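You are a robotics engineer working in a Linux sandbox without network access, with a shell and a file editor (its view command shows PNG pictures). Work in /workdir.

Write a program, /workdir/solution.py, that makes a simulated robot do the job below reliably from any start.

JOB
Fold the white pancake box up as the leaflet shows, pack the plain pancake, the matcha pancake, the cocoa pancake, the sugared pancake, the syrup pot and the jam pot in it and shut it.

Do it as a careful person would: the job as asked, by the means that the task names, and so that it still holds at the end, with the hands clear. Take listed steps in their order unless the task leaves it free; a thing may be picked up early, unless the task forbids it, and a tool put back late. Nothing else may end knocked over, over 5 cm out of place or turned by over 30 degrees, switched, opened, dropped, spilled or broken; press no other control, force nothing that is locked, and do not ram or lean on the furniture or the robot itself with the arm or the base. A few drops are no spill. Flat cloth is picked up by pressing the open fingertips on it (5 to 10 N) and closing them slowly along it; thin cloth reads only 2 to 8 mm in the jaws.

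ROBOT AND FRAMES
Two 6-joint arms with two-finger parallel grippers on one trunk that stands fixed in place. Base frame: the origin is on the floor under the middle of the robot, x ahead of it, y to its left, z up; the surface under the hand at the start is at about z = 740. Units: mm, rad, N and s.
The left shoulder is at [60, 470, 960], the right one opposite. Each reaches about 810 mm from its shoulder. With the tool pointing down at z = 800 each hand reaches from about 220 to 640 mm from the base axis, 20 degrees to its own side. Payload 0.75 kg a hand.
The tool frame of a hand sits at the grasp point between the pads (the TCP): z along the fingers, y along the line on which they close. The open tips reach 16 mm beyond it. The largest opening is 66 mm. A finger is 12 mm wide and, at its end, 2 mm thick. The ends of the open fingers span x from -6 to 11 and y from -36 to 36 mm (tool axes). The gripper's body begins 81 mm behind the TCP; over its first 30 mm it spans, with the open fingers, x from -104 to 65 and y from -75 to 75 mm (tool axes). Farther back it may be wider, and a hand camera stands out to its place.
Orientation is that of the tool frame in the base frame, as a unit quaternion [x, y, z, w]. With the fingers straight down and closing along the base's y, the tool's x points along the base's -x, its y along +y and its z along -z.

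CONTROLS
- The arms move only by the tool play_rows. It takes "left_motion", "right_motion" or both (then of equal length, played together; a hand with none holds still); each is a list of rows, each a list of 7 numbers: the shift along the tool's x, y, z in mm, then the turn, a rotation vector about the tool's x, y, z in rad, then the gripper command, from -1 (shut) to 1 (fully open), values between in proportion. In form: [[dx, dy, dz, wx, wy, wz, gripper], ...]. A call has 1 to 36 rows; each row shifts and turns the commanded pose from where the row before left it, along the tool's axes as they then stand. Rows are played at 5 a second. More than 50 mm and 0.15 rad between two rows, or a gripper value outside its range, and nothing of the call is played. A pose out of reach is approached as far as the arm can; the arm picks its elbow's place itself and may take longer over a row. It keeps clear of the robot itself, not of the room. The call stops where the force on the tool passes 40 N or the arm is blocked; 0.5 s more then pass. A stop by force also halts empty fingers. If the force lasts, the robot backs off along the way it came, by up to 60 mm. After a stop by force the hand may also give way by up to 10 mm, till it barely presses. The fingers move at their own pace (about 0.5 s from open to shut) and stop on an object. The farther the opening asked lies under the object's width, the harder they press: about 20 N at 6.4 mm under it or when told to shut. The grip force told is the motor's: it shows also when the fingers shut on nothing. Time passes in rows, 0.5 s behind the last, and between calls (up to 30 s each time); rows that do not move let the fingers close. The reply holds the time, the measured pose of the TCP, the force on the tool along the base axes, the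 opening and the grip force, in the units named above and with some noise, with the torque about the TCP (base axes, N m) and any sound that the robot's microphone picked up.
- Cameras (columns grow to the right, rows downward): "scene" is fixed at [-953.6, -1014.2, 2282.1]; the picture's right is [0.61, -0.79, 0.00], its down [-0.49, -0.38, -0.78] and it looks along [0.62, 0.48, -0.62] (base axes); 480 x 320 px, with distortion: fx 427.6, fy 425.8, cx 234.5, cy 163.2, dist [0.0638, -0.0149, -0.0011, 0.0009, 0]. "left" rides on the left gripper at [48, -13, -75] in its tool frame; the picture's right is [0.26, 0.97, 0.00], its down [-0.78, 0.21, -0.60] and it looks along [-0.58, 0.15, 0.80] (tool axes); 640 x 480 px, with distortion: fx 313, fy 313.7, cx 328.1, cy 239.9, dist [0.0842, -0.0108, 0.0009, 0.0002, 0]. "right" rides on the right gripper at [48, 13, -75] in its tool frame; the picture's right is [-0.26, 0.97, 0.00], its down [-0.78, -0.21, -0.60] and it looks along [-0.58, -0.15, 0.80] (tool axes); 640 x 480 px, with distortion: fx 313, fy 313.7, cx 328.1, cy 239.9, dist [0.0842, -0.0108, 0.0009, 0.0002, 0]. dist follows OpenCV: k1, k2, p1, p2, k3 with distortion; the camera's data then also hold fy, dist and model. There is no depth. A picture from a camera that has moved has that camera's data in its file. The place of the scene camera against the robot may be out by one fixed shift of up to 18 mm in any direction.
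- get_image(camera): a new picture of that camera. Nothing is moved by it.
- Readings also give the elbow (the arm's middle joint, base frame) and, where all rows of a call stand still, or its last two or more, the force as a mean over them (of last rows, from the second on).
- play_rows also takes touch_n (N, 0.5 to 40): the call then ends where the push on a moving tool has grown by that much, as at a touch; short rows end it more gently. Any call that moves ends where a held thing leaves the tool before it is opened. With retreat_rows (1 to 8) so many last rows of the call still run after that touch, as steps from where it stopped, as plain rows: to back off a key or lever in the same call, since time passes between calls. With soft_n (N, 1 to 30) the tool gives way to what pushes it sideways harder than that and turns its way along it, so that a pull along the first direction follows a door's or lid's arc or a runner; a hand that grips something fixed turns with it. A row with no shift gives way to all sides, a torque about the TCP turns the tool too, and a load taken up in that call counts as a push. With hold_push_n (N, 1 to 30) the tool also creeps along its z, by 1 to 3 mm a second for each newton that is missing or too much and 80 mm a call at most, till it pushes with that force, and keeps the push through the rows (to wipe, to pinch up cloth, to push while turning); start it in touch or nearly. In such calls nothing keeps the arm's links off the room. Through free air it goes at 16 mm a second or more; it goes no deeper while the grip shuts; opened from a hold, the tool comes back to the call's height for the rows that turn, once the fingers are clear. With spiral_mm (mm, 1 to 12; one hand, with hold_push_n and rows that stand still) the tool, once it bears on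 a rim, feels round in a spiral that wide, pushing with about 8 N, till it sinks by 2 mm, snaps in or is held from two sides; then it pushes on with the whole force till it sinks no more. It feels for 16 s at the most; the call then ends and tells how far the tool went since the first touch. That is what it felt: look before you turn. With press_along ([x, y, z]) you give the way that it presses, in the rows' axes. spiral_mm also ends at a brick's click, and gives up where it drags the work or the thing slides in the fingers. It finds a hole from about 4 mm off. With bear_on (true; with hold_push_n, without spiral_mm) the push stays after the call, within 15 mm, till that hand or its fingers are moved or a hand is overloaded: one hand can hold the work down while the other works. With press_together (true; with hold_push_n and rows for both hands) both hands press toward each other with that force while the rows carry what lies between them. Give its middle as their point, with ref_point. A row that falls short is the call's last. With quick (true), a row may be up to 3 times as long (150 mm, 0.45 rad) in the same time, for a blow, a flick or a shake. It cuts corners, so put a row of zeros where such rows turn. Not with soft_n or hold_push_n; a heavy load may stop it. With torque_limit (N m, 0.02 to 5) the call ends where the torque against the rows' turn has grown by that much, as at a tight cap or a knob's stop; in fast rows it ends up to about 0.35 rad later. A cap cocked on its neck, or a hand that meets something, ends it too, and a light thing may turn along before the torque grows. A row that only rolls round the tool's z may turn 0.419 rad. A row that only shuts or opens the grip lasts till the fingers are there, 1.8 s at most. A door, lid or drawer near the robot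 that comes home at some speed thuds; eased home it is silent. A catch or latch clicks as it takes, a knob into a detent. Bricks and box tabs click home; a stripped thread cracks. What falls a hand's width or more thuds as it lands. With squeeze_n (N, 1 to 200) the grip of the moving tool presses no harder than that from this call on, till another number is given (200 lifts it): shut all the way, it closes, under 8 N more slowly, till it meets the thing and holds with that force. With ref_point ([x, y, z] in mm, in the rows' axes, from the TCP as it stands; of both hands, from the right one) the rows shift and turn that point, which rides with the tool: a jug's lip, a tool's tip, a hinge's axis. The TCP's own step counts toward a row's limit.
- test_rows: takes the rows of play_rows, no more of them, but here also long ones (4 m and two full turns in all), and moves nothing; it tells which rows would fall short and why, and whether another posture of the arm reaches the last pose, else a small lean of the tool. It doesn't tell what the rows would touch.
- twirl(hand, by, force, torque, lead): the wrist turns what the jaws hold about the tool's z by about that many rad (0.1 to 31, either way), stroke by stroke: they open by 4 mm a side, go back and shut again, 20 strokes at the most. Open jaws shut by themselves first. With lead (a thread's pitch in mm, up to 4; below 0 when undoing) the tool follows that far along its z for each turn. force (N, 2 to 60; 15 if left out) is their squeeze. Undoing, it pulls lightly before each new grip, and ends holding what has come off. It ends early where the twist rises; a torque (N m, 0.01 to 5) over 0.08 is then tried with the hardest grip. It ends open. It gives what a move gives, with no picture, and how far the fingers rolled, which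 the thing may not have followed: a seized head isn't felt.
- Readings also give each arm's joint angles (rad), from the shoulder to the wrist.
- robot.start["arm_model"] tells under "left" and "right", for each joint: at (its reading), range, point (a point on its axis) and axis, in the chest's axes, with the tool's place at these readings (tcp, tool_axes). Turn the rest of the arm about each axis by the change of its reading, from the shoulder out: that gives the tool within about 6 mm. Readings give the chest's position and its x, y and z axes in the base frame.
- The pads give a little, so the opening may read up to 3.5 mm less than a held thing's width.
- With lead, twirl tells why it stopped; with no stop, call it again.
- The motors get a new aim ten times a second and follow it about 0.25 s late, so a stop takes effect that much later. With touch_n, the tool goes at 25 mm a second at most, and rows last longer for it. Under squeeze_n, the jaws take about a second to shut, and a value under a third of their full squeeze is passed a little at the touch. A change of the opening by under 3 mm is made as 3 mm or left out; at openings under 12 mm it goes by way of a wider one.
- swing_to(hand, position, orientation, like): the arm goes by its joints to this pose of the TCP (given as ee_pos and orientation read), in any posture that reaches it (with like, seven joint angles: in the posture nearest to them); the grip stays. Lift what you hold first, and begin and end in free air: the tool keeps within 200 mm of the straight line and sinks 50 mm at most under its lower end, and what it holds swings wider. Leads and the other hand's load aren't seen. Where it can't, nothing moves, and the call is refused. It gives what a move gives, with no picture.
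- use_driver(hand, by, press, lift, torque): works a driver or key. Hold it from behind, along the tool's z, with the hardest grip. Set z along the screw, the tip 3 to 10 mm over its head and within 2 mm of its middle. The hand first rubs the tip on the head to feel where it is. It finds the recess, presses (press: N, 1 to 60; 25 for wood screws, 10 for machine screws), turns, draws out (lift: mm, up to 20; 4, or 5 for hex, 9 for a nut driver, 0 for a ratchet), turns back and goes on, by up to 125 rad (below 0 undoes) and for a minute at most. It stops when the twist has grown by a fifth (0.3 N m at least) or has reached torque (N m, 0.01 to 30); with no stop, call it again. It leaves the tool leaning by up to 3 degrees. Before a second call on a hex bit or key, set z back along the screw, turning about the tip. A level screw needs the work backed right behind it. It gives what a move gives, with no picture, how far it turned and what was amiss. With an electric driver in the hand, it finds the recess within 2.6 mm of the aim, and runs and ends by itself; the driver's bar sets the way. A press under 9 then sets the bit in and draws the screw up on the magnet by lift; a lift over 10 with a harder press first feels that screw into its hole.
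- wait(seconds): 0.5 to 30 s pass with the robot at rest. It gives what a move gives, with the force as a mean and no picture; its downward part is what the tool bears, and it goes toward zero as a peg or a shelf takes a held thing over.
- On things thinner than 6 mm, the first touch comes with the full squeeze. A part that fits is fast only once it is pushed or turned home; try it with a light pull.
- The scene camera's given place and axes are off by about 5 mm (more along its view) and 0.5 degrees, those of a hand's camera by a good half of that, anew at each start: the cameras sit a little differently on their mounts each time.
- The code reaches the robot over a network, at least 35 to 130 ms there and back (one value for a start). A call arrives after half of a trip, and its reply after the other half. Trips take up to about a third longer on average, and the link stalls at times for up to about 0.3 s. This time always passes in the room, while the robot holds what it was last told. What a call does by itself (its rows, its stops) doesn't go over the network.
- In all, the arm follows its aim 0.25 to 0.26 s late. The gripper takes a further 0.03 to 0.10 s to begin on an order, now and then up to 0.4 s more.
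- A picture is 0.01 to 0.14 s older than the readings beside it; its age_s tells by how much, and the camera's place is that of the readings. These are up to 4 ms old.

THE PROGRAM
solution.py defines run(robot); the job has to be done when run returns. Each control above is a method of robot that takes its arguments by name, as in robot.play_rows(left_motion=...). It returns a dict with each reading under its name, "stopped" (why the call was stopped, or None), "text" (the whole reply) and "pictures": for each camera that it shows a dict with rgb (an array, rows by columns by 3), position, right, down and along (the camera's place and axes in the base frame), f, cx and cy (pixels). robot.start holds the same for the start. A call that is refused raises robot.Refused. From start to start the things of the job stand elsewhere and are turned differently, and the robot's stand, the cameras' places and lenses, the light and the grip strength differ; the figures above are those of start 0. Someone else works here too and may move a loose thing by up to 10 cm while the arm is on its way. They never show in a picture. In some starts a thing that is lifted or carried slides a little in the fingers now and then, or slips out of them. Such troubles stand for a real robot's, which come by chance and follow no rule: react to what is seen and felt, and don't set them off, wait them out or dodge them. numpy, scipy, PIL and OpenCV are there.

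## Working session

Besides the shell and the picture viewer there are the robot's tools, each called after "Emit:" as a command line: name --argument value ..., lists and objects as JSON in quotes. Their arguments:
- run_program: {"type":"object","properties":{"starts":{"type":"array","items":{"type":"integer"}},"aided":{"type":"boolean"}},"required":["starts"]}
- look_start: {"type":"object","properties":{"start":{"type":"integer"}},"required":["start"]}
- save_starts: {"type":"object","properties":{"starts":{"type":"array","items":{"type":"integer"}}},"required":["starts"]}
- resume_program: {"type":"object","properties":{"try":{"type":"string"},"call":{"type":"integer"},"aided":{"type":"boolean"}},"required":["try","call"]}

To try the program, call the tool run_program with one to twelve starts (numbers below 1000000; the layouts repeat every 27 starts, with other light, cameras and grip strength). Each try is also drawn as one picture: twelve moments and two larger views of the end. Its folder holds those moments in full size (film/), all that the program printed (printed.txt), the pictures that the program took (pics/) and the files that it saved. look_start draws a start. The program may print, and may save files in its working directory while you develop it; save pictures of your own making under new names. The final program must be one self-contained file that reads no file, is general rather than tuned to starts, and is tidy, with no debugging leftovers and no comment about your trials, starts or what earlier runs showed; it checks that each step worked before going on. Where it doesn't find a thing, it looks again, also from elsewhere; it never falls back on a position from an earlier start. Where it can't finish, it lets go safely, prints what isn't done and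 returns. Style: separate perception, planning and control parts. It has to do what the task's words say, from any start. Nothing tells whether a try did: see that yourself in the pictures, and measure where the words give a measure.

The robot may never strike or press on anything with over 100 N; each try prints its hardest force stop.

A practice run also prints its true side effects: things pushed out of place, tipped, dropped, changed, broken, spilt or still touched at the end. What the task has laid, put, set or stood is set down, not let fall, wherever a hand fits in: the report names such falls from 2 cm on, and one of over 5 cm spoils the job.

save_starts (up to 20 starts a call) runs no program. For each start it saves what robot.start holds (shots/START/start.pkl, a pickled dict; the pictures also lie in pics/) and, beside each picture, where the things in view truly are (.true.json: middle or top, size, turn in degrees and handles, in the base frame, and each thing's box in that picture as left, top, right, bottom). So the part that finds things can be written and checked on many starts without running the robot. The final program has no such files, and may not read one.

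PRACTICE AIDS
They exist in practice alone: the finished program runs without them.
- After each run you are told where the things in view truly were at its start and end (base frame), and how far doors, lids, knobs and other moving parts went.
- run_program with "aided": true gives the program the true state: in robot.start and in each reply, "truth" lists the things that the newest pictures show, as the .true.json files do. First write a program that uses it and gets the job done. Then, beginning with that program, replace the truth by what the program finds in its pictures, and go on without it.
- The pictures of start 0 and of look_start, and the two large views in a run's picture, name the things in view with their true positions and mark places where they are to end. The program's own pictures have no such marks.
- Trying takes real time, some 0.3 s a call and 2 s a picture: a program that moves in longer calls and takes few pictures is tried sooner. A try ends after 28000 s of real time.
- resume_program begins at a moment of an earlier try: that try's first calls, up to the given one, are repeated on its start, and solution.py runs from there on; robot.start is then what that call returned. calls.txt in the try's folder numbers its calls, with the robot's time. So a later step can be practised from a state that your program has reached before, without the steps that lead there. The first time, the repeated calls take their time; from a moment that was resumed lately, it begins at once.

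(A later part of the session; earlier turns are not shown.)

View /workdir/pics/packed091.png

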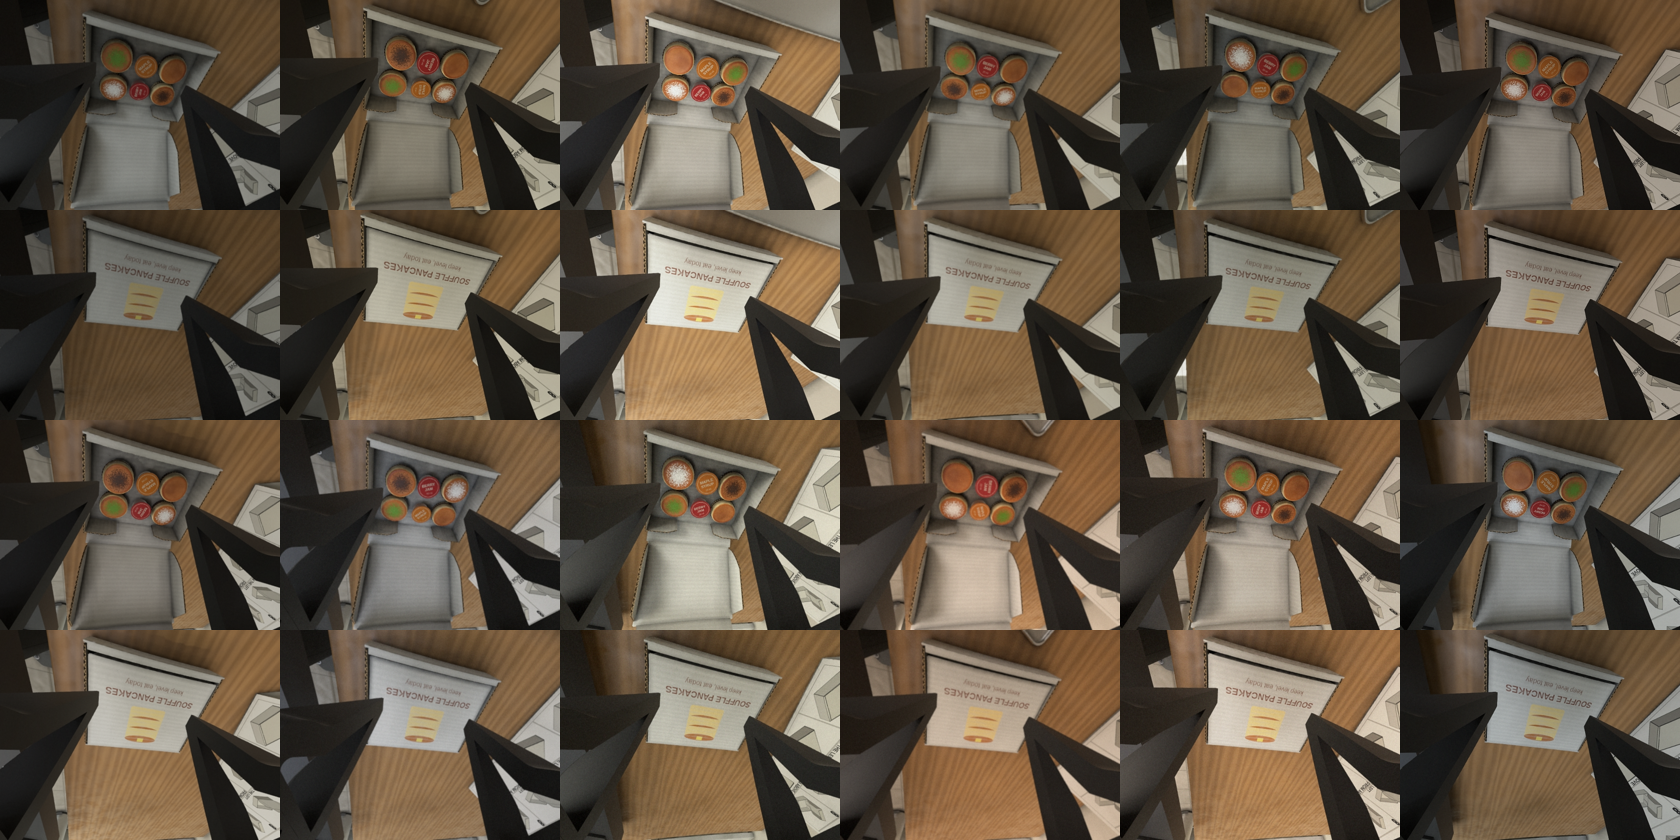

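Emit:
run_program --starts '[2717,5418,8120,10822,13519,16203,27021,54023,81024,108025,270026,540005]'

```text
start 2717: the program ran to its end; ended at 1249 s after 399 calls; force stops 0; side effects: none; picture: runs/092_start2717/film.png
truly, at the start (base frame, mm): white pancake box middle [412.0, -64.0, 741.0], turned -153.0 degrees; plain pancake middle [425.0, 403.0, 756.0], turned 2.0 degrees; white pancake box inside top [412.0, -65.0, 743.0], turned -153.0 degrees; matcha pancake middle [339.0, 400.0, 756.0], turned 82.0 degrees; cocoa pancake middle [428.0, 313.0, 756.0], turned 162.0 degrees; sugared pancake middle [342.0, 310.0, 756.0], turned -118.0 degrees; syrup pot middle [431.0, 223.0, 756.0], turned -178.0 degrees; jam pot middle [345.0, 220.0, 756.0], turned -178.0 degrees; white pancake box right front ear middle [249.0, -26.0, 741.0], turned to -0.0 degrees (shut 90.0, open 0.0); white pancake box front wall middle [362.0, 33.0, 741.0], turned to -0.0 degrees (shut 90.0, open 0.0); white pancake box wall top middle [349.0, 59.0, 741.0], turned to -0.0 degrees (shut 90.0, open 0.0); white pancake box right side middle [298.0, -122.0, 741.0], turned to 0.0 degrees (shut 90.0, open 0.0); white pancake box inner wall middle [335.0, 85.0, 741.0], turned to -0.0 degrees (shut 90.0, open 0.0); steel tray middle [385.0, 310.0, 746.0], turned -178.0 degrees; white pancake box right back ear middle [347.0, -218.0, 741.0], turned to 0.0 degrees (shut 90.0, open 0.0); white pancake box left front ear middle [476.0, 91.0, 741.0], turned to -0.0 degrees (shut 90.0, open 0.0)
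truly, at the end (base frame, mm): white pancake box middle [359.0, -18.0, 741.0], turned -179.0 degrees; steel tray middle [385.0, 310.0, 746.0], turned -178.0 degrees; white pancake box wall top middle [358.0, 60.0, 795.0], turned to 88.1 degrees (shut 90.0, open 0.0); white pancake box back wall middle [360.0, -101.0, 768.0], turned to 87.7 degrees (shut 90.0, open 0.0); white pancake box front wall middle [358.0, 64.0, 768.0], turned to 89.5 degrees (shut 90.0, open 0.0); white pancake box right back ear middle [288.0, -98.0, 768.0], turned to 89.5 degrees (shut 90.0, open 0.0); white pancake box inner wall middle [358.0, 56.0, 769.0], turned to 91.1 degrees (shut 90.0, open 0.0); white pancake box right front ear middle [286.0, 59.0, 768.0], turned to 89.6 degrees (shut 90.0, open 0.0); white pancake box lid flap middle [358.0, 52.0, 770.0], turned to 86.5 degrees (shut 90.0, open 0.0); white pancake box lid middle [359.0, -25.0, 793.0], turned to 93.3 degrees (shut 90.0, open 0.0)
truly, parts that move: white pancake box right front ear turns from 90 (shut) to 0 (open) degrees: -0 at the start, -36.3 to 148.1 on the way, 89.6 at the end; white pancake box front wall turns from 90 (shut) to 0 (open) degrees: -0 at the start, -0 to 90.9 on the way, 89.5 at the end; white pancake box wall top turns from 90 (shut) to 0 (open) degrees: -0 at the start, -0 to 96.4 on the way, 88.1 at the end; white pancake box right side turns from 90 (shut) to 0 (open) degrees: 0 at the start, 0 to 148.7 on the way, 89.5 at the end; white pancake box inner wall turns from 90 (shut) to 0 (open) degrees: -0 at the start, -0 to 109.8 on the way, 91.1 at the end; white pancake box right back ear turns from 90 (shut) to 0 (open) degrees: 0 at the start, -36.3 to 149.4 on the way, 89.5 at the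 end; white pancake box left front ear turns from 90 (shut) to 0 (open) degrees: -0 at the start, -51.6 to 150.1 on the way, 89.6 at the end; white pancake box back wall turns from 90 (shut) to 0 (open) degrees: -0 at the start, -0.1 to 90.5 on the way, 87.7 at the end
The box is folded, packed and shut.

start 5418: the program ran to its end; ended at 1192 s after 377 calls; force stops 0; side effects: none; picture: runs/092_start5418/film.png
truly, at the start (base frame, mm): white pancake box middle [346.0, -86.0, 741.0], turned 169.0 degrees; plain pancake middle [587.0, 189.0, 756.0], turned -122.0 degrees; white pancake box inside top [346.0, -88.0, 743.0], turned 169.0 degrees; matcha pancake middle [633.0, 262.0, 756.0], turned -42.0 degrees; cocoa pancake middle [511.0, 237.0, 756.0], turned 38.0 degrees; sugared pancake middle [557.0, 310.0, 756.0], turned 118.0 degrees; syrup pot middle [435.0, 286.0, 756.0], turned 58.0 degrees; jam pot middle [481.0, 358.0, 756.0], turned 58.0 degrees; white pancake box front wall middle [367.0, 20.0, 741.0], turned to -0.0 degrees (shut 90.0, open 0.0); white pancake box wall top middle [373.0, 49.0, 741.0], turned to -0.0 degrees (shut 90.0, open 0.0); steel tray middle [532.0, 275.0, 746.0], turned 58.0 degrees; white pancake box inner wall middle [378.0, 78.0, 741.0], turned to -0.0 degrees (shut 90.0, open 0.0); white pancake box right side middle [220.0, -62.0, 741.0], turned to -0.0 degrees (shut 90.0, open 0.0); white pancake box right front ear middle [241.0, 44.0, 741.0], turned to -0.0 degrees (shut 90.0, open 0.0); white pancake box left side middle [472.0, -111.0, 741.0], turned to 0.0 degrees (shut 90.0, open 0.0); white pancake box left front ear middle [492.0, -5.0, 741.0], turned to -0.0 degrees (shut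 90.0, open 0.0)
truly, at the end (base frame, mm): white pancake box middle [349.0, -22.0, 741.0], turned 180.0 degrees; steel tray middle [532.0, 275.0, 746.0], turned 58.0 degrees; white pancake box wall top middle [349.0, 57.0, 795.0], turned to 87.7 degrees (shut 90.0, open 0.0); white pancake box back wall middle [348.0, -104.0, 768.0], turned to 88.6 degrees (shut 90.0, open 0.0); white pancake box front wall middle [349.0, 60.0, 768.0], turned to 89.5 degrees (shut 90.0, open 0.0); white pancake box inner wall middle [349.0, 53.0, 769.0], turned to 91.5 degrees (shut 90.0, open 0.0); white pancake box right front ear middle [277.0, 57.0, 768.0], turned to 89.6 degrees (shut 90.0, open 0.0); white pancake box lid flap middle [349.0, 49.0, 766.0], turned to 86.3 degrees (shut 90.0, open 0.0); white pancake box lid middle [349.0, -28.0, 791.0], turned to 93.7 degrees (shut 90.0, open 0.0)
truly, parts that move: white pancake box front wall turns from 90 (shut) to 0 (open) degrees: -0 at the start, -0 to 91.2 on the way, 89.5 at the end; white pancake box wall top turns from 90 (shut) to 0 (open) degrees: -0 at the start, -0 to 96.2 on the way, 87.7 at the end; white pancake box inner wall turns from 90 (shut) to 0 (open) degrees: -0 at the start, -0 to 109.3 on the way, 91.5 at the end; white pancake box right side turns from 90 (shut) to 0 (open) degrees: -0 at the start, -0 to 152 on the way, 89.6 at the end; white pancake box right front ear turns from 90 (shut) to 0 (open) degrees: -0 at the start, -49.1 to 148.2 on the way, 89.6 at the end; white pancake box left side turns from 90 (shut) to 0 (open) degrees: 0 at the start, 0 to 147.2 on the way, 89.8 at the end; white pancake box left front ear turns from 90 (shut) to 0 (open) degrees: -0 at the start, -29.3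 to 150.3 on the way, 89.6 at the end; white pancake box back wall turns from 90 (shut) to 0 (open) degrees: -0 at the start, -0.1 to 90.5 on the way, 88.6 at the end
The box is folded, packed and shut.

start 8120: the program ran to its end; ended at 1202 s after 390 calls; force stops 0; side effects: none; picture: runs/092_start8120/film.png
truly, at the start (base frame, mm): white pancake box middle [389.0, -113.0, 741.0], turned -157.0 degrees; plain pancake middle [380.0, 215.0, 756.0], turned -173.0 degrees; white pancake box inside top [390.0, -115.0, 743.0], turned -157.0 degrees; matcha pancake middle [466.0, 225.0, 756.0], turned -93.0 degrees; cocoa pancake middle [370.0, 305.0, 756.0], turned -13.0 degrees; sugared pancake middle [455.0, 315.0, 756.0], turned 67.0 degrees; syrup pot middle [360.0, 394.0, 756.0], turned 7.0 degrees; jam pot middle [445.0, 404.0, 756.0], turned 7.0 degrees; steel tray middle [412.0, 312.0, 746.0], turned 7.0 degrees; white pancake box wall top middle [335.0, 14.0, 741.0], turned to -0.0 degrees (shut 90.0, open 0.0); white pancake box front wall middle [346.0, -14.0, 741.0], turned to -0.0 degrees (shut 90.0, open 0.0); white pancake box inner wall middle [323.0, 41.0, 741.0], turned to -0.0 degrees (shut 90.0, open 0.0); white pancake box right front ear middle [229.0, -65.0, 741.0], turned to -0.0 degrees (shut 90.0, open 0.0); white pancake box right side middle [272.0, -164.0, 741.0], turned to 0.0 degrees (shut 90.0, open 0.0); white pancake box left front ear middle [464.0, 36.0, 741.0], turned to -0.0 degrees (shut 90.0, open 0.0); white pancake box left side middle [507.0, -62.0, 741.0], turned to 0.0 degrees (shut 90.0, open 0.0)
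truly, at the end (base frame, mm): steel tray middle [412.0, 312.0, 746.0], turned 7.0 degrees; white pancake box wall top middle [367.0, 59.0, 795.0], turned to 86.5 degrees (shut 90.0, open 0.0); white pancake box back wall middle [363.0, -100.0, 768.0], turned to 90.3 degrees (shut 90.0, open 0.0); white pancake box right back ear middle [291.0, -95.0, 768.0], turned to 90.7 degrees (shut 90.0, open 0.0); white pancake box front wall middle [367.0, 63.0, 768.0], turned to 89.5 degrees (shut 90.0, open 0.0); white pancake box right front ear middle [294.0, 61.0, 768.0], turned to 89.6 degrees (shut 90.0, open 0.0); white pancake box inner wall middle [367.0, 56.0, 769.0], turned to 92.7 degrees (shut 90.0, open 0.0); white pancake box lid flap middle [367.0, 52.0, 766.0], turned to 88.1 degrees (shut 90.0, open 0.0); white pancake box lid middle [365.0, -24.0, 791.0], turned to 92.2 degrees (shut 90.0, open 0.0)
truly, parts that move: white pancake box wall top turns from 90 (shut) to 0 (open) degrees: -0 at the start, -0 to 96.1 on the way, 86.5 at the end; white pancake box front wall turns from 90 (shut) to 0 (open) degrees: -0 at the start, -0 to 91.6 on the way, 89.5 at the end; white pancake box inner wall turns from 90 (shut) to 0 (open) degrees: -0 at the start, -0 to 109.4 on the way, 92.7 at the end; white pancake box right front ear turns from 90 (shut) to 0 (open) degrees: -0 at the start, -45.1 to 147.4 on the way, 89.6 at the end; white pancake box right side turns from 90 (shut) to 0 (open) degrees: 0 at the start, 0 to 150.9 on the way, 89.6 at the end; white pancake box left front ear turns from 90 (shut) to 0 (open) degrees: -0 at the start, -33.4 to 152.7 on the way, 89.6 at the end; white pancake box left side turns from 90 (shut) to 0 (open) degrees: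 0 at the start, 0 to 148 on the way, 89.2 at the end; white pancake box back wall turns from 90 (shut) to 0 (open) degrees: -0 at the start, -0.2 to 90.5 on the way, 90.3 at the end
The box is folded, packed and shut.

start 10822: the program ran to its end; ended at 1173 s after 374 calls; force stops 0; side effects: none; picture: runs/092_start10822/film.png
truly, at the start (base frame, mm): white pancake box middle [333.0, -94.0, 741.0], turned -177.0 degrees; plain pancake middle [465.0, 242.0, 756.0], turned 134.0 degrees; white pancake box inside top [333.0, -96.0, 743.0], turned -177.0 degrees; matcha pancake middle [525.0, 181.0, 756.0], turned -146.0 degrees; cocoa pancake middle [530.0, 305.0, 756.0], turned -66.0 degrees; sugared pancake middle [589.0, 243.0, 756.0], turned 14.0 degrees; syrup pot middle [594.0, 368.0, 756.0], turned -46.0 degrees; jam pot middle [654.0, 306.0, 756.0], turned -46.0 degrees; white pancake box front wall middle [328.0, 14.0, 741.0], turned to -0.0 degrees (shut 90.0, open 0.0); white pancake box wall top middle [326.0, 44.0, 741.0], turned to -0.0 degrees (shut 90.0, open 0.0); white pancake box right front ear middle [200.0, 7.0, 741.0], turned to -0.0 degrees (shut 90.0, open 0.0); white pancake box inner wall middle [325.0, 73.0, 741.0], turned to -0.0 degrees (shut 90.0, open 0.0); white pancake box right side middle [205.0, -101.0, 741.0], turned to -0.0 degrees (shut 90.0, open 0.0); white pancake box left front ear middle [455.0, 19.0, 741.0], turned to -0.0 degrees (shut 90.0, open 0.0); steel tray middle [561.0, 275.0, 746.0], turned -46.0 degrees; white pancake box left side middle [461.0, -88.0, 741.0], turned to 0.0 degrees (shut 90.0, open 0.0)
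truly, at the end (base frame, mm): white pancake box middle [350.0, -19.0, 741.0], turned -180.0 degrees; steel tray middle [561.0, 275.0, 746.0], turned -46.0 degrees; white pancake box wall top middle [350.0, 60.0, 795.0], turned to 86.4 degrees (shut 90.0, open 0.0); white pancake box back wall middle [350.0, -101.0, 768.0], turned to 87.6 degrees (shut 90.0, open 0.0); white pancake box right back ear middle [277.0, -97.0, 768.0], turned to 89.5 degrees (shut 90.0, open 0.0); white pancake box front wall middle [350.0, 63.0, 768.0], turned to 89.5 degrees (shut 90.0, open 0.0); white pancake box inner wall middle [350.0, 56.0, 769.0], turned to 92.8 degrees (shut 90.0, open 0.0); white pancake box right front ear middle [277.0, 60.0, 768.0], turned to 89.6 degrees (shut 90.0, open 0.0); white pancake box lid flap middle [350.0, 51.0, 770.0], turned to 86.6 degrees (shut 90.0, open 0.0); white pancake box lid middle [350.0, -26.0, 793.0], turned to 93.2 degrees (shut 90.0, open 0.0)
truly, parts that move: white pancake box front wall turns from 90 (shut) to 0 (open) degrees: -0 at the start, -0 to 91 on the way, 89.5 at the end; white pancake box wall top turns from 90 (shut) to 0 (open) degrees: -0 at the start, -0 to 96.4 on the way, 86.4 at the end; white pancake box right front ear turns from 90 (shut) to 0 (open) degrees: -0 at the start, -39.4 to 148.5 on the way, 89.6 at the end; white pancake box inner wall turns from 90 (shut) to 0 (open) degrees: -0 at the start, -0 to 109.8 on the way, 92.8 at the end; white pancake box right side turns from 90 (shut) to 0 (open) degrees: -0 at the start, -0 to 149.4 on the way, 89.6 at the end; white pancake box left front ear turns from 90 (shut) to 0 (open) degrees: -0 at the start, -34.7 to 148.1 on the way, 89.6 at the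 end; white pancake box left side turns from 90 (shut) to 0 (open) degrees: 0 at the start, 0 to 148.3 on the way, 89.9 at the end; white pancake box back wall turns from 90 (shut) to 0 (open) degrees: -0 at the start, -0.4 to 90.5 on the way, 87.6 at the end
The box is folded, packed and shut.

start 13519: the program ran to its end; ended at 1158 s after 363 calls; force stops 0; side effects: none; picture: runs/092_start13519/film.png
truly, at the start (base frame, mm): white pancake box middle [352.0, -153.0, 741.0], turned -178.0 degrees; plain pancake middle [490.0, 287.0, 756.0], turned -65.0 degrees; white pancake box inside top [352.0, -155.0, 743.0], turned -178.0 degrees; matcha pancake middle [453.0, 365.0, 756.0], turned 15.0 degrees; cocoa pancake middle [408.0, 249.0, 756.0], turned 95.0 degrees; sugared pancake middle [372.0, 327.0, 756.0], turned 175.0 degrees; syrup pot middle [326.0, 211.0, 756.0], turned 115.0 degrees; jam pot middle [290.0, 289.0, 756.0], turned 115.0 degrees; white pancake box wall top middle [346.0, -15.0, 741.0], turned to -0.0 degrees (shut 90.0, open 0.0); white pancake box front wall middle [347.0, -45.0, 741.0], turned to -0.0 degrees (shut 90.0, open 0.0); white pancake box inner wall middle [345.0, 14.0, 741.0], turned to -0.0 degrees (shut 90.0, open 0.0); white pancake box left front ear middle [475.0, -40.0, 741.0], turned to -0.0 degrees (shut 90.0, open 0.0); white pancake box right front ear middle [220.0, -51.0, 741.0], turned to -0.0 degrees (shut 90.0, open 0.0); white pancake box left side middle [480.0, -148.0, 741.0], turned to 0.0 degrees (shut 90.0, open 0.0); white pancake box right side middle [224.0, -158.0, 741.0], turned to 0.0 degrees (shut 90.0, open 0.0); steel tray middle [388.0, 287.0, 746.0], turned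 115.0 degrees
truly, at the end (base frame, mm): white pancake box middle [354.0, -18.0, 741.0], turned 175.0 degrees; steel tray middle [388.0, 287.0, 746.0], turned 115.0 degrees; white pancake box wall top middle [361.0, 60.0, 795.0], turned to 88.1 degrees (shut 90.0, open 0.0); white pancake box back wall middle [346.0, -101.0, 768.0], turned to 87.6 degrees (shut 90.0, open 0.0); white pancake box right front ear middle [289.0, 66.0, 768.0], turned to 89.6 degrees (shut 90.0, open 0.0); white pancake box front wall middle [361.0, 63.0, 768.0], turned to 89.5 degrees (shut 90.0, open 0.0); white pancake box inner wall middle [361.0, 56.0, 769.0], turned to 91.2 degrees (shut 90.0, open 0.0); white pancake box lid flap middle [360.0, 51.0, 773.0], turned to 87.4 degrees (shut 90.0, open 0.0); white pancake box lid middle [353.0, -26.0, 795.0], turned to 92.3 degrees (shut 90.0, open 0.0)
truly, parts that move: white pancake box wall top turns from 90 (shut) to 0 (open) degrees: -0 at the start, -0 to 96.3 on the way, 88.1 at the end; white pancake box front wall turns from 90 (shut) to 0 (open) degrees: -0 at the start, -0 to 91.9 on the way, 89.5 at the end; white pancake box inner wall turns from 90 (shut) to 0 (open) degrees: -0 at the start, -0 to 110.2 on the way, 91.2 at the end; white pancake box left front ear turns from 90 (shut) to 0 (open) degrees: -0 at the start, -32.1 to 149.9 on the way, 89.6 at the end; white pancake box right front ear turns from 90 (shut) to 0 (open) degrees: -0 at the start, -40.8 to 148.2 on the way, 89.6 at the end; white pancake box left side turns from 90 (shut) to 0 (open) degrees: 0 at the start, 0 to 147.7 on the way, 89.9 at the end; white pancake box right side turns from 90 (shut) to 0 (open) degrees: 0 at the start, 0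 to 149.8 on the way, 89.9 at the end; white pancake box back wall turns from 90 (shut) to 0 (open) degrees: -0 at the start, -0.3 to 90.5 on the way, 87.6 at the end
The box is folded, packed and shut.

start 16203: the program ran to its end; ended at 1214 s after 385 calls; force stops 0; side effects: none; picture: runs/092_start16203/film.png
truly, at the start (base frame, mm): white pancake box middle [466.0, -124.0, 741.0], turned 180.0 degrees; plain pancake middle [448.0, 315.0, 756.0], turned -10.0 degrees; white pancake box inside top [466.0, -126.0, 743.0], turned 180.0 degrees; matcha pancake middle [364.0, 330.0, 756.0], turned 70.0 degrees; cocoa pancake middle [432.0, 226.0, 756.0], turned 150.0 degrees; sugared pancake middle [348.0, 242.0, 756.0], turned -130.0 degrees; syrup pot middle [416.0, 138.0, 756.0], turned 170.0 degrees; jam pot middle [331.0, 153.0, 756.0], turned 170.0 degrees; white pancake box right front ear middle [339.0, -16.0, 741.0], turned to -0.0 degrees (shut 90.0, open 0.0); white pancake box right side middle [338.0, -124.0, 741.0], turned to 0.0 degrees (shut 90.0, open 0.0); white pancake box front wall middle [467.0, -16.0, 741.0], turned to -0.0 degrees (shut 90.0, open 0.0); white pancake box wall top middle [467.0, 14.0, 741.0], turned to -0.0 degrees (shut 90.0, open 0.0); white pancake box inner wall middle [467.0, 43.0, 741.0], turned to -0.0 degrees (shut 90.0, open 0.0); white pancake box right back ear middle [338.0, -231.0, 741.0], turned to 0.0 degrees (shut 90.0, open 0.0); steel tray middle [390.0, 232.0, 746.0], turned 170.0 degrees; white pancake box back wall middle [466.0, -233.0, 741.0], turned to -0.0 degrees (shut 90.0, open 0.0)
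truly, at the end (base frame, mm): white pancake box middle [349.0, -25.0, 741.0], turned 179.0 degrees; steel tray middle [381.0, 238.0, 746.0], turned 166.0 degrees; white pancake box wall top middle [350.0, 53.0, 795.0], turned to 86.9 degrees (shut 90.0, open 0.0); white pancake box back wall middle [348.0, -108.0, 768.0], turned to 87.6 degrees (shut 90.0, open 0.0); white pancake box right back ear middle [276.0, -103.0, 768.0], turned to 89.7 degrees (shut 90.0, open 0.0); white pancake box front wall middle [350.0, 57.0, 768.0], turned to 89.5 degrees (shut 90.0, open 0.0); white pancake box right front ear middle [277.0, 54.0, 768.0], turned to 89.6 degrees (shut 90.0, open 0.0); white pancake box inner wall middle [350.0, 49.0, 769.0], turned to 92.3 degrees (shut 90.0, open 0.0); white pancake box lid flap middle [350.0, 45.0, 772.0], turned to 87.4 degrees (shut 90.0, open 0.0); white pancake box lid middle [349.0, -32.0, 795.0], turned to 92.3 degrees (shut 90.0, open 0.0)
truly, parts that move: white pancake box right front ear turns from 90 (shut) to 0 (open) degrees: -0 at the start, -42.8 to 148.8 on the way, 89.6 at the end; white pancake box right side turns from 90 (shut) to 0 (open) degrees: 0 at the start, 0 to 150.3 on the way, 89.6 at the end; white pancake box front wall turns from 90 (shut) to 0 (open) degrees: -0 at the start, -0 to 91.1 on the way, 89.5 at the end; white pancake box wall top turns from 90 (shut) to 0 (open) degrees: -0 at the start, -0 to 96.4 on the way, 86.9 at the end; white pancake box inner wall turns from 90 (shut) to 0 (open) degrees: -0 at the start, -0 to 109.7 on the way, 92.3 at the end; white pancake box right back ear turns from 90 (shut) to 0 (open) degrees: 0 at the start, -42.7 to 152.8 on the way, 89.7 at the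 end; white pancake box back wall turns from 90 (shut) to 0 (open) degrees: -0 at the start, -0.2 to 90.5 on the way, 87.6 at the end; white pancake box right lid wing turns from 90 (shut) to 0 (open) degrees: 0 at the start, 0 to 147.9 on the way, 88.3 at the end
The box is folded, packed and shut.

start 27021: the program ran to its end; ended at 1208 s after 377 calls; force stops 0; side effects: none; picture: runs/092_start27021/film.png
truly, at the start (base frame, mm): white pancake box middle [423.0, -127.0, 741.0], turned -167.0 degrees; plain pancake middle [304.0, 261.0, 756.0], turned 105.0 degrees; white pancake box inside top [423.0, -129.0, 743.0], turned -167.0 degrees; matcha pancake middle [326.0, 178.0, 756.0], turned -175.0 degrees; cocoa pancake middle [391.0, 284.0, 756.0], turned -95.0 degrees; sugared pancake middle [413.0, 201.0, 756.0], turned -15.0 degrees; syrup pot middle [478.0, 307.0, 756.0], turned -75.0 degrees; jam pot middle [500.0, 224.0, 756.0], turned -75.0 degrees; steel tray middle [404.0, 243.0, 746.0], turned -75.0 degrees; white pancake box right front ear middle [273.0, -52.0, 741.0], turned to -0.0 degrees (shut 90.0, open 0.0); white pancake box right side middle [298.0, -157.0, 741.0], turned to 0.0 degrees (shut 90.0, open 0.0); white pancake box front wall middle [397.0, -22.0, 741.0], turned to -0.0 degrees (shut 90.0, open 0.0); white pancake box wall top middle [390.0, 7.0, 741.0], turned to -0.0 degrees (shut 90.0, open 0.0); white pancake box inner wall middle [384.0, 36.0, 741.0], turned to -0.0 degrees (shut 90.0, open 0.0); white pancake box right back ear middle [323.0, -261.0, 741.0], turned to 0.0 degrees (shut 90.0, open 0.0); white pancake box back wall middle [448.0, -232.0, 741.0], turned to -0.0 degrees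 (shut 90.0, open 0.0)
truly, at the end (base frame, mm): white pancake box middle [352.0, -17.0, 741.0], turned -180.0 degrees; steel tray middle [404.0, 243.0, 746.0], turned -75.0 degrees; white pancake box wall top middle [352.0, 61.0, 795.0], turned to 85.7 degrees (shut 90.0, open 0.0); white pancake box front wall middle [352.0, 65.0, 768.0], turned to 89.5 degrees (shut 90.0, open 0.0); white pancake box back wall middle [352.0, -100.0, 768.0], turned to 87.7 degrees (shut 90.0, open 0.0); white pancake box inner wall middle [352.0, 57.0, 769.0], turned to 93.5 degrees (shut 90.0, open 0.0); white pancake box right front ear middle [279.0, 61.0, 768.0], turned to 89.6 degrees (shut 90.0, open 0.0); white pancake box right back ear middle [280.0, -96.0, 768.0], turned to 89.5 degrees (shut 90.0, open 0.0); white pancake box lid flap middle [352.0, 53.0, 770.0], turned to 86.4 degrees (shut 90.0, open 0.0); white pancake box lid middle [352.0, -24.0, 793.0], turned to 93.3 degrees (shut 90.0, open 0.0)
truly, parts that move: white pancake box right front ear turns from 90 (shut) to 0 (open) degrees: -0 at the start, -33.9 to 150.5 on the way, 89.6 at the end; white pancake box right side turns from 90 (shut) to 0 (open) degrees: 0 at the start, 0 to 148.1 on the way, 89.6 at the end; white pancake box front wall turns from 90 (shut) to 0 (open) degrees: -0 at the start, -0.1 to 91.1 on the way, 89.5 at the end; white pancake box wall top turns from 90 (shut) to 0 (open) degrees: -0 at the start, -0 to 97 on the way, 85.7 at the end; white pancake box inner wall turns from 90 (shut) to 0 (open) degrees: -0 at the start, -0 to 109.6 on the way, 93.5 at the end; white pancake box right back ear turns from 90 (shut) to 0 (open) degrees: 0 at the start, -33.8 to 149.3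 on the way, 89.5 at the end; white pancake box back wall turns from 90 (shut) to 0 (open) degrees: -0 at the start, -0.1 to 90.5 on the way, 87.7 at the end; white pancake box left front ear turns from 90 (shut) to 0 (open) degrees: -0 at the start, -57.9 to 150.9 on the way, 89.6 at the end
The box is folded, packed and shut.

start 54023: the program ran to its end; ended at 1217 s after 392 calls; force stops 0; side effects: none; picture: runs/092_start54023/film.png
truly, at the start (base frame, mm): white pancake box middle [449.0, -184.0, 741.0], turned -173.0 degrees; plain pancake middle [307.0, 221.0, 756.0], turned 116.0 degrees; white pancake box inside top [449.0, -185.0, 743.0], turned -173.0 degrees; matcha pancake middle [345.0, 143.0, 756.0], turned -164.0 degrees; cocoa pancake middle [388.0, 260.0, 756.0], turned -84.0 degrees; sugared pancake middle [425.0, 183.0, 756.0], turned -4.0 degrees; syrup pot middle [468.0, 300.0, 756.0], turned -64.0 degrees; jam pot middle [506.0, 223.0, 756.0], turned -64.0 degrees; white pancake box right front ear middle [309.0, -92.0, 741.0], turned to -0.0 degrees (shut 90.0, open 0.0); white pancake box inner wall middle [429.0, -17.0, 741.0], turned to -0.0 degrees (shut 90.0, open 0.0); white pancake box wall top middle [432.0, -47.0, 741.0], turned to -0.0 degrees (shut 90.0, open 0.0); white pancake box front wall middle [436.0, -76.0, 741.0], turned to -0.0 degrees (shut 90.0, open 0.0); steel tray middle [408.0, 222.0, 746.0], turned -64.0 degrees; white pancake box right side middle [322.0, -199.0, 741.0], turned to 0.0 degrees (shut 90.0, open 0.0); white pancake box left front ear middle [563.0, -62.0, 741.0], turned to -0.0 degrees (shut 90.0, open 0.0); white pancake box right back ear middle [335.0,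 -306.0, 741.0], turned to 0.0 degrees (shut 90.0, open 0.0)
truly, at the end (base frame, mm): steel tray middle [408.0, 222.0, 746.0], turned -64.0 degrees; white pancake box back wall middle [353.0, -109.0, 768.0], turned to 90.0 degrees (shut 90.0, open 0.0); white pancake box wall top middle [351.0, 51.0, 795.0], turned to 86.7 degrees (shut 90.0, open 0.0); white pancake box right back ear middle [281.0, -106.0, 768.0], turned to 91.2 degrees (shut 90.0, open 0.0); white pancake box front wall middle [351.0, 54.0, 768.0], turned to 89.5 degrees (shut 90.0, open 0.0); white pancake box inner wall middle [351.0, 47.0, 769.0], turned to 92.5 degrees (shut 90.0, open 0.0); white pancake box right front ear middle [279.0, 50.0, 768.0], turned to 89.6 degrees (shut 90.0, open 0.0); white pancake box lid flap middle [351.0, 44.0, 766.0], turned to 87.6 degrees (shut 90.0, open 0.0); white pancake box lid middle [352.0, -32.0, 791.0], turned to 92.5 degrees (shut 90.0, open 0.0)
truly, parts that move: white pancake box right front ear turns from 90 (shut) to 0 (open) degrees: -0 at the start, -39.7 to 148.7 on the way, 89.6 at the end; white pancake box inner wall turns from 90 (shut) to 0 (open) degrees: -0 at the start, -0 to 109.3 on the way, 92.5 at the end; white pancake box wall top turns from 90 (shut) to 0 (open) degrees: -0 at the start, -0 to 96.3 on the way, 86.7 at the end; white pancake box front wall turns from 90 (shut) to 0 (open) degrees: -0 at the start, -0 to 90.9 on the way, 89.5 at the end; white pancake box right side turns from 90 (shut) to 0 (open) degrees: 0 at the start, 0 to 149.5 on the way, 89.6 at the end; white pancake box left front ear turns from 90 (shut) to 0 (open) degrees: -0 at the start, -50.8 to 148.9 on the way, 89.6 at the end; white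 pancake box right back ear turns from 90 (shut) to 0 (open) degrees: 0 at the start, -39.7 to 151.1 on the way, 91.2 at the end; white pancake box back wall turns from 90 (shut) to 0 (open) degrees: -0 at the start, -0.4 to 90.5 on the way, 90 at the end
The box is folded, packed and shut.

start 81024: the program ran to its end; ended at 1223 s after 385 calls; force stops 0; side effects: none; picture: runs/092_start81024/film.png
truly, at the start (base frame, mm): white pancake box middle [396.0, -61.0, 741.0], turned 176.0 degrees; plain pancake middle [347.0, 215.0, 756.0], turned -158.0 degrees; white pancake box inside top [396.0, -63.0, 743.0], turned 176.0 degrees; matcha pancake middle [426.0, 247.0, 756.0], turned -78.0 degrees; cocoa pancake middle [313.0, 299.0, 756.0], turned 2.0 degrees; sugared pancake middle [393.0, 331.0, 756.0], turned 82.0 degrees; syrup pot middle [279.0, 382.0, 756.0], turned 22.0 degrees; jam pot middle [359.0, 414.0, 756.0], turned 22.0 degrees; white pancake box right front ear middle [275.0, 54.0, 741.0], turned to -0.0 degrees (shut 90.0, open 0.0); white pancake box right side middle [268.0, -53.0, 741.0], turned to 0.0 degrees (shut 90.0, open 0.0); white pancake box front wall middle [403.0, 47.0, 741.0], turned to -0.0 degrees (shut 90.0, open 0.0); white pancake box wall top middle [405.0, 77.0, 741.0], turned to -0.0 degrees (shut 90.0, open 0.0); white pancake box inner wall middle [407.0, 106.0, 741.0], turned to -0.0 degrees (shut 90.0, open 0.0); white pancake box right back ear middle [261.0, -160.0, 741.0], turned to 0.0 degrees (shut 90.0, open 0.0); white pancake box back wall middle [389.0, -169.0, 741.0], turned to -0.0 degrees (shut 90.0, open 0.0); steel tray middle [352.0, 317.0, 746.0], turned 22.0 degrees
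truly, at the end (base frame, mm): white pancake box middle [358.0, -21.0, 741.0], turned -179.0 degrees; steel tray middle [352.0, 317.0, 746.0], turned 22.0 degrees; white pancake box back wall middle [360.0, -103.0, 768.0], turned to 87.7 degrees (shut 90.0, open 0.0); white pancake box wall top middle [356.0, 58.0, 795.0], turned to 87.5 degrees (shut 90.0, open 0.0); white pancake box right back ear middle [287.0, -101.0, 768.0], turned to 89.5 degrees (shut 90.0, open 0.0); white pancake box front wall middle [356.0, 61.0, 768.0], turned to 89.5 degrees (shut 90.0, open 0.0); white pancake box inner wall middle [356.0, 54.0, 769.0], turned to 91.7 degrees (shut 90.0, open 0.0); white pancake box right front ear middle [284.0, 56.0, 768.0], turned to 89.6 degrees (shut 90.0, open 0.0); white pancake box lid flap middle [357.0, 50.0, 770.0], turned to 86.6 degrees (shut 90.0, open 0.0); white pancake box lid middle [358.0, -28.0, 793.0], turned to 93.2 degrees (shut 90.0, open 0.0); white pancake box right lid wing middle [260.0, -27.0, 773.0], turned to 88.2 degrees (shut 90.0, open 0.0)
truly, parts that move: white pancake box right front ear turns from 90 (shut) to 0 (open) degrees: -0 at the start, -43.5 to 149.2 on the way, 89.6 at the end; white pancake box right side turns from 90 (shut) to 0 (open) degrees: 0 at the start, 0 to 150.5 on the way, 89.9 at the end; white pancake box front wall turns from 90 (shut) to 0 (open) degrees: -0 at the start, -0 to 90.6 on the way, 89.5 at the end; white pancake box wall top turns from 90 (shut) to 0 (open) degrees: -0 at the start, -0 to 95.5 on the way, 87.5 at the end; white pancake box inner wall turns from 90 (shut) to 0 (open) degrees: -0 at the start, -0 to 109.2 on the way, 91.7 at the end; white pancake box right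 back ear turns from 90 (shut) to 0 (open) degrees: 0 at the start, -43.5 to 150 on the way, 89.5 at the end; white pancake box back wall turns from 90 (shut) to 0 (open) degrees: -0 at the start, -0.4 to 90.5 on the way, 87.7 at the end; white pancake box right lid wing turns from 90 (shut) to 0 (open) degrees: 0 at the start, 0 to 147.6 on the way, 88.2 at the end
The box is folded, packed and shut.

start 108025: the program ran to its end; ended at 1231 s after 388 calls; force stops 0; side effects: none; picture: runs/092_start108025/film.png
truly, at the start (base frame, mm): white pancake box middle [470.0, -176.0, 741.0], turned -168.0 degrees; plain pancake middle [388.0, 159.0, 756.0], turned -168.0 degrees; white pancake box inside top [470.0, -177.0, 743.0], turned -168.0 degrees; matcha pancake middle [472.0, 176.0, 756.0], turned -88.0 degrees; cocoa pancake middle [370.0, 247.0, 756.0], turned -8.0 degrees; sugared pancake middle [454.0, 264.0, 756.0], turned 72.0 degrees; syrup pot middle [352.0, 335.0, 756.0], turned 12.0 degrees; jam pot middle [436.0, 353.0, 756.0], turned 12.0 degrees; steel tray middle [411.0, 258.0, 746.0], turned 12.0 degrees; white pancake box right front ear middle [322.0, -97.0, 741.0], turned to -0.0 degrees (shut 90.0, open 0.0); white pancake box inner wall middle [435.0, -12.0, 741.0], turned to -0.0 degrees (shut 90.0, open 0.0); white pancake box wall top middle [441.0, -41.0, 741.0], turned to -0.0 degrees (shut 90.0, open 0.0); white pancake box front wall middle [447.0, -70.0, 741.0], turned to -0.0 degrees (shut 90.0, open 0.0); white pancake box right side middle [344.0, -203.0, 741.0], turned to 0.0 degrees (shut 90.0, open 0.0); white pancake box left front ear middle [572.0, -44.0, 741.0], turned to -0.0 degrees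 (shut 90.0, open 0.0); white pancake box right back ear middle [367.0, -308.0, 741.0], turned to 0.0 degrees (shut 90.0, open 0.0)
truly, at the end (base frame, mm): white pancake box middle [347.0, -17.0, 741.0], turned -180.0 degrees; steel tray middle [411.0, 258.0, 746.0], turned 12.0 degrees; white pancake box wall top middle [346.0, 62.0, 795.0], turned to 86.8 degrees (shut 90.0, open 0.0); white pancake box back wall middle [347.0, -100.0, 768.0], turned to 87.7 degrees (shut 90.0, open 0.0); white pancake box front wall middle [346.0, 65.0, 768.0], turned to 89.5 degrees (shut 90.0, open 0.0); white pancake box right back ear middle [275.0, -96.0, 768.0], turned to 89.5 degrees (shut 90.0, open 0.0); white pancake box right front ear middle [274.0, 61.0, 768.0], turned to 89.6 degrees (shut 90.0, open 0.0); white pancake box inner wall middle [346.0, 58.0, 769.0], turned to 92.4 degrees (shut 90.0, open 0.0); white pancake box lid flap middle [346.0, 53.0, 770.0], turned to 86.5 degrees (shut 90.0, open 0.0); white pancake box lid middle [347.0, -24.0, 793.0], turned to 93.2 degrees (shut 90.0, open 0.0)
truly, parts that move: white pancake box right front ear turns from 90 (shut) to 0 (open) degrees: -0 at the start, -32.3 to 151.7 on the way, 89.6 at the end; white pancake box inner wall turns from 90 (shut) to 0 (open) degrees: -0 at the start, -0 to 109.4 on the way, 92.4 at the end; white pancake box wall top turns from 90 (shut) to 0 (open) degrees: -0 at the start, -0 to 96.6 on the way, 86.8 at the end; white pancake box front wall turns from 90 (shut) to 0 (open) degrees: -0 at the start, -0 to 90.5 on the way, 89.5 at the end; white pancake box right side turns from 90 (shut) to 0 (open) degrees: 0 at the start, 0 to 147.8 on the way, 89.6 at the end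; white pancake box left front ear turns from 90 (shut) to 0 (open) degrees: -0 at the start, -52.8 to 148.6 on the way, 89.6 at the end; white pancake box right back ear turns from 90 (shut) to 0 (open) degrees: 0 at the start, -32.3 to 148 on the way, 89.5 at the end; white pancake box back wall turns from 90 (shut) to 0 (open) degrees: -0 at the start, -0.5 to 90.5 on the way, 87.7 at the end
The box is folded, packed and shut.

start 270026: the program ran to its end; ended at 1269 s after 407 calls; force stops 0; side effects: none; picture: runs/092_start270026/film.png
truly, at the start (base frame, mm): white pancake box middle [421.0, -189.0, 741.0], turned 142.0 degrees; plain pancake middle [335.0, 313.0, 756.0], turned 77.0 degrees; white pancake box inside top [420.0, -191.0, 743.0], turned 142.0 degrees; matcha pancake middle [316.0, 229.0, 756.0], turned 157.0 degrees; cocoa pancake middle [422.0, 293.0, 756.0], turned -123.0 degrees; sugared pancake middle [403.0, 209.0, 756.0], turned -43.0 degrees; syrup pot middle [510.0, 273.0, 756.0], turned -103.0 degrees; jam pot middle [491.0, 189.0, 756.0], turned -103.0 degrees; steel tray middle [415.0, 250.0, 746.0], turned -103.0 degrees; white pancake box right front ear middle [385.0, -26.0, 741.0], turned to -0.0 degrees (shut 90.0, open 0.0); white pancake box right side middle [319.0, -111.0, 741.0], turned to 0.0 degrees (shut 90.0, open 0.0); white pancake box front wall middle [487.0, -103.0, 741.0], turned to -0.0 degrees (shut 90.0, open 0.0); white pancake box wall top middle [505.0, -80.0, 741.0], turned to -0.0 degrees (shut 90.0, open 0.0); white pancake box inner wall middle [523.0, -56.0, 741.0], turned to -0.0 degrees (shut 90.0, open 0.0); white pancake box right back ear middle [254.0,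 -196.0, 741.0], turned to 0.0 degrees (shut 90.0, open 0.0); white pancake box back wall middle [355.0, -275.0, 741.0], turned to -0.0 degrees (shut 90.0, open 0.0)
truly, at the end (base frame, mm): white pancake box middle [347.0, -15.0, 741.0], turned -179.0 degrees; steel tray middle [415.0, 250.0, 746.0], turned -103.0 degrees; white pancake box wall top middle [346.0, 63.0, 795.0], turned to 86.9 degrees (shut 90.0, open 0.0); white pancake box back wall middle [348.0, -98.0, 768.0], turned to 87.6 degrees (shut 90.0, open 0.0); white pancake box front wall middle [346.0, 67.0, 768.0], turned to 89.5 degrees (shut 90.0, open 0.0); white pancake box right front ear middle [274.0, 62.0, 768.0], turned to 89.6 degrees (shut 90.0, open 0.0); white pancake box inner wall middle [346.0, 59.0, 769.0], turned to 92.3 degrees (shut 90.0, open 0.0); white pancake box lid flap middle [346.0, 55.0, 772.0], turned to 87.1 degrees (shut 90.0, open 0.0); white pancake box lid middle [347.0, -22.0, 794.0], turned to 92.7 degrees (shut 90.0, open 0.0)
truly, parts that move: white pancake box right front ear turns from 90 (shut) to 0 (open) degrees: -0 at the start, -47.4 to 147.3 on the way, 89.6 at the end; white pancake box right side turns from 90 (shut) to 0 (open) degrees: 0 at the start, 0 to 151.5 on the way, 89.6 at the end; white pancake box front wall turns from 90 (shut) to 0 (open) degrees: -0 at the start, -0 to 90.9 on the way, 89.5 at the end; white pancake box wall top turns from 90 (shut) to 0 (open) degrees: -0 at the start, -0 to 95.7 on the way, 86.9 at the end; white pancake box inner wall turns from 90 (shut) to 0 (open) degrees: -0 at the start, -0 to 109.3 on the way, 92.3 at the end; white pancake box right back ear turns from 90 (shut) to 0 (open) degrees: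 0 at the start, -47.4 to 151.4 on the way, 89.5 at the end; white pancake box back wall turns from 90 (shut) to 0 (open) degrees: -0 at the start, -0.1 to 90.5 on the way, 87.6 at the end; white pancake box left lid wing turns from 90 (shut) to 0 (open) degrees: 0 at the start, 0 to 143.2 on the way, 88.1 at the end
The box is folded, packed and shut.

start 540005: the program ran to its end; ended at 1443 s after 453 calls; force stops 0; side effects: ta tray was pushed out of place; picture: runs/092_start540005/film.png
truly, at the start (base frame, mm): white pancake box middle [424.0, -85.0, 741.0], turned -174.0 degrees; plain pancake middle [354.0, 323.0, 756.0], turned 93.0 degrees; white pancake box inside top [424.0, -87.0, 743.0], turned -174.0 degrees; matcha pancake middle [358.0, 237.0, 756.0], turned 173.0 degrees; cocoa pancake middle [444.0, 327.0, 756.0], turned -107.0 degrees; sugared pancake middle [448.0, 241.0, 756.0], turned -27.0 degrees; syrup pot middle [534.0, 332.0, 756.0], turned -87.0 degrees; jam pot middle [538.0, 246.0, 756.0], turned -87.0 degrees; white pancake box right front ear middle [286.0, 8.0, 741.0], turned to -0.0 degrees (shut 90.0, open 0.0); white pancake box right side middle [297.0, -99.0, 741.0], turned to 0.0 degrees (shut 90.0, open 0.0); white pancake box front wall middle [413.0, 22.0, 741.0], turned to -0.0 degrees (shut 90.0, open 0.0); white pancake box wall top middle [410.0, 52.0, 741.0], turned to -0.0 degrees (shut 90.0, open 0.0); white pancake box inner wall middle [407.0, 81.0, 741.0], turned to -0.0 degrees (shut 90.0, open 0.0); steel tray middle [448.0, 284.0, 746.0], turned -87.0 degrees; white pancake box right back ear middle [308.0, -206.0, 741.0], turned to 0.0 degrees (shut 90.0, open 0.0); white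 pancake box back wall middle [435.0, -193.0, 741.0], turned to -0.0 degrees (shut 90.0, open 0.0)
truly, at the end (base frame, mm): white pancake box middle [363.0, 160.0, 741.0], turned 149.0 degrees; plain pancake middle [299.0, 160.0, 755.0], turned -55.0 degrees; white pancake box inside top [362.0, 159.0, 743.0], turned 149.0 degrees; matcha pancake middle [327.0, 210.0, 755.0], turned 140.0 degrees; cocoa pancake middle [421.0, 156.0, 755.0], turned -69.0 degrees; sugared pancake middle [392.0, 97.0, 755.0], turned -56.0 degrees; syrup pot middle [370.0, 178.0, 755.0], turned -177.0 degrees; jam pot middle [343.0, 128.0, 755.0], turned -152.0 degrees; white pancake box right front ear middle [342.0, 265.0, 768.0], turned to 89.6 degrees (shut 90.0, open 0.0); white pancake box wall top middle [404.0, 228.0, 795.0], turned to 88.5 degrees (shut 90.0, open 0.0); white pancake box front wall middle [406.0, 230.0, 768.0], turned to 89.5 degrees (shut 90.0, open 0.0); white pancake box inner wall middle [402.0, 224.0, 769.0], turned to 90.7 degrees (shut 90.0, open 0.0); white pancake box right side middle [276.0, 213.0, 768.0], turned to 89.9 degrees (shut 90.0, open 0.0); steel tray middle [473.0, 349.0, 746.0], turned -103.0 degrees; white pancake box right back ear middle [260.0, 130.0, 768.0], turned to 87.1 degrees (shut 90.0, open 0.0); white pancake box right lid wing middle [204.0, 86.0, 836.0], turned to 88.2 degrees (shut 90.0, open 0.0)
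truly, parts that move: white pancake box right front ear turns from 90 (shut) to 0 (open) degrees: -0 at the start, -31.5 to 146.8 on the way, 89.6 at the end; white pancake box right side turns from 90 (shut) to 0 (open) degrees: 0 at the start, 0 to 147.6 on the way, 89.9 at the end; white pancake box front wall turns from 90 (shut) to 0 (open) degrees: -0 at the start, -0.1 to 90.8 on the way, 89.5 at the end; white pancake box wall top turns from 90 (shut) to 0 (open) degrees: -0 at the start, -0.1 to 97.2 on the way, 88.5 at the end; white pancake box inner wall turns from 90 (shut) to 0 (open) degrees: -0 at the start, -0 to 110 on the way, 90.7 at the end; white pancake box right back ear turns from 90 (shut) to 0 (open) degrees: 0 at the start, -31.5 to 149.8 on the way, 87.1 at the end; white pancake box back wall turns from 90 (shut) to 0 (open) degrees: -0 at the start, -0.3 to 90.6 on the way, 15.4 at the end; white pancake box right lid wing turns from 90 (shut) to 0 (open) degrees: 0 at the start, 0 to 148.1 on the way, 88.2 at the end
Given up: a pose is out of reach. Not done: shutting the lid.
```

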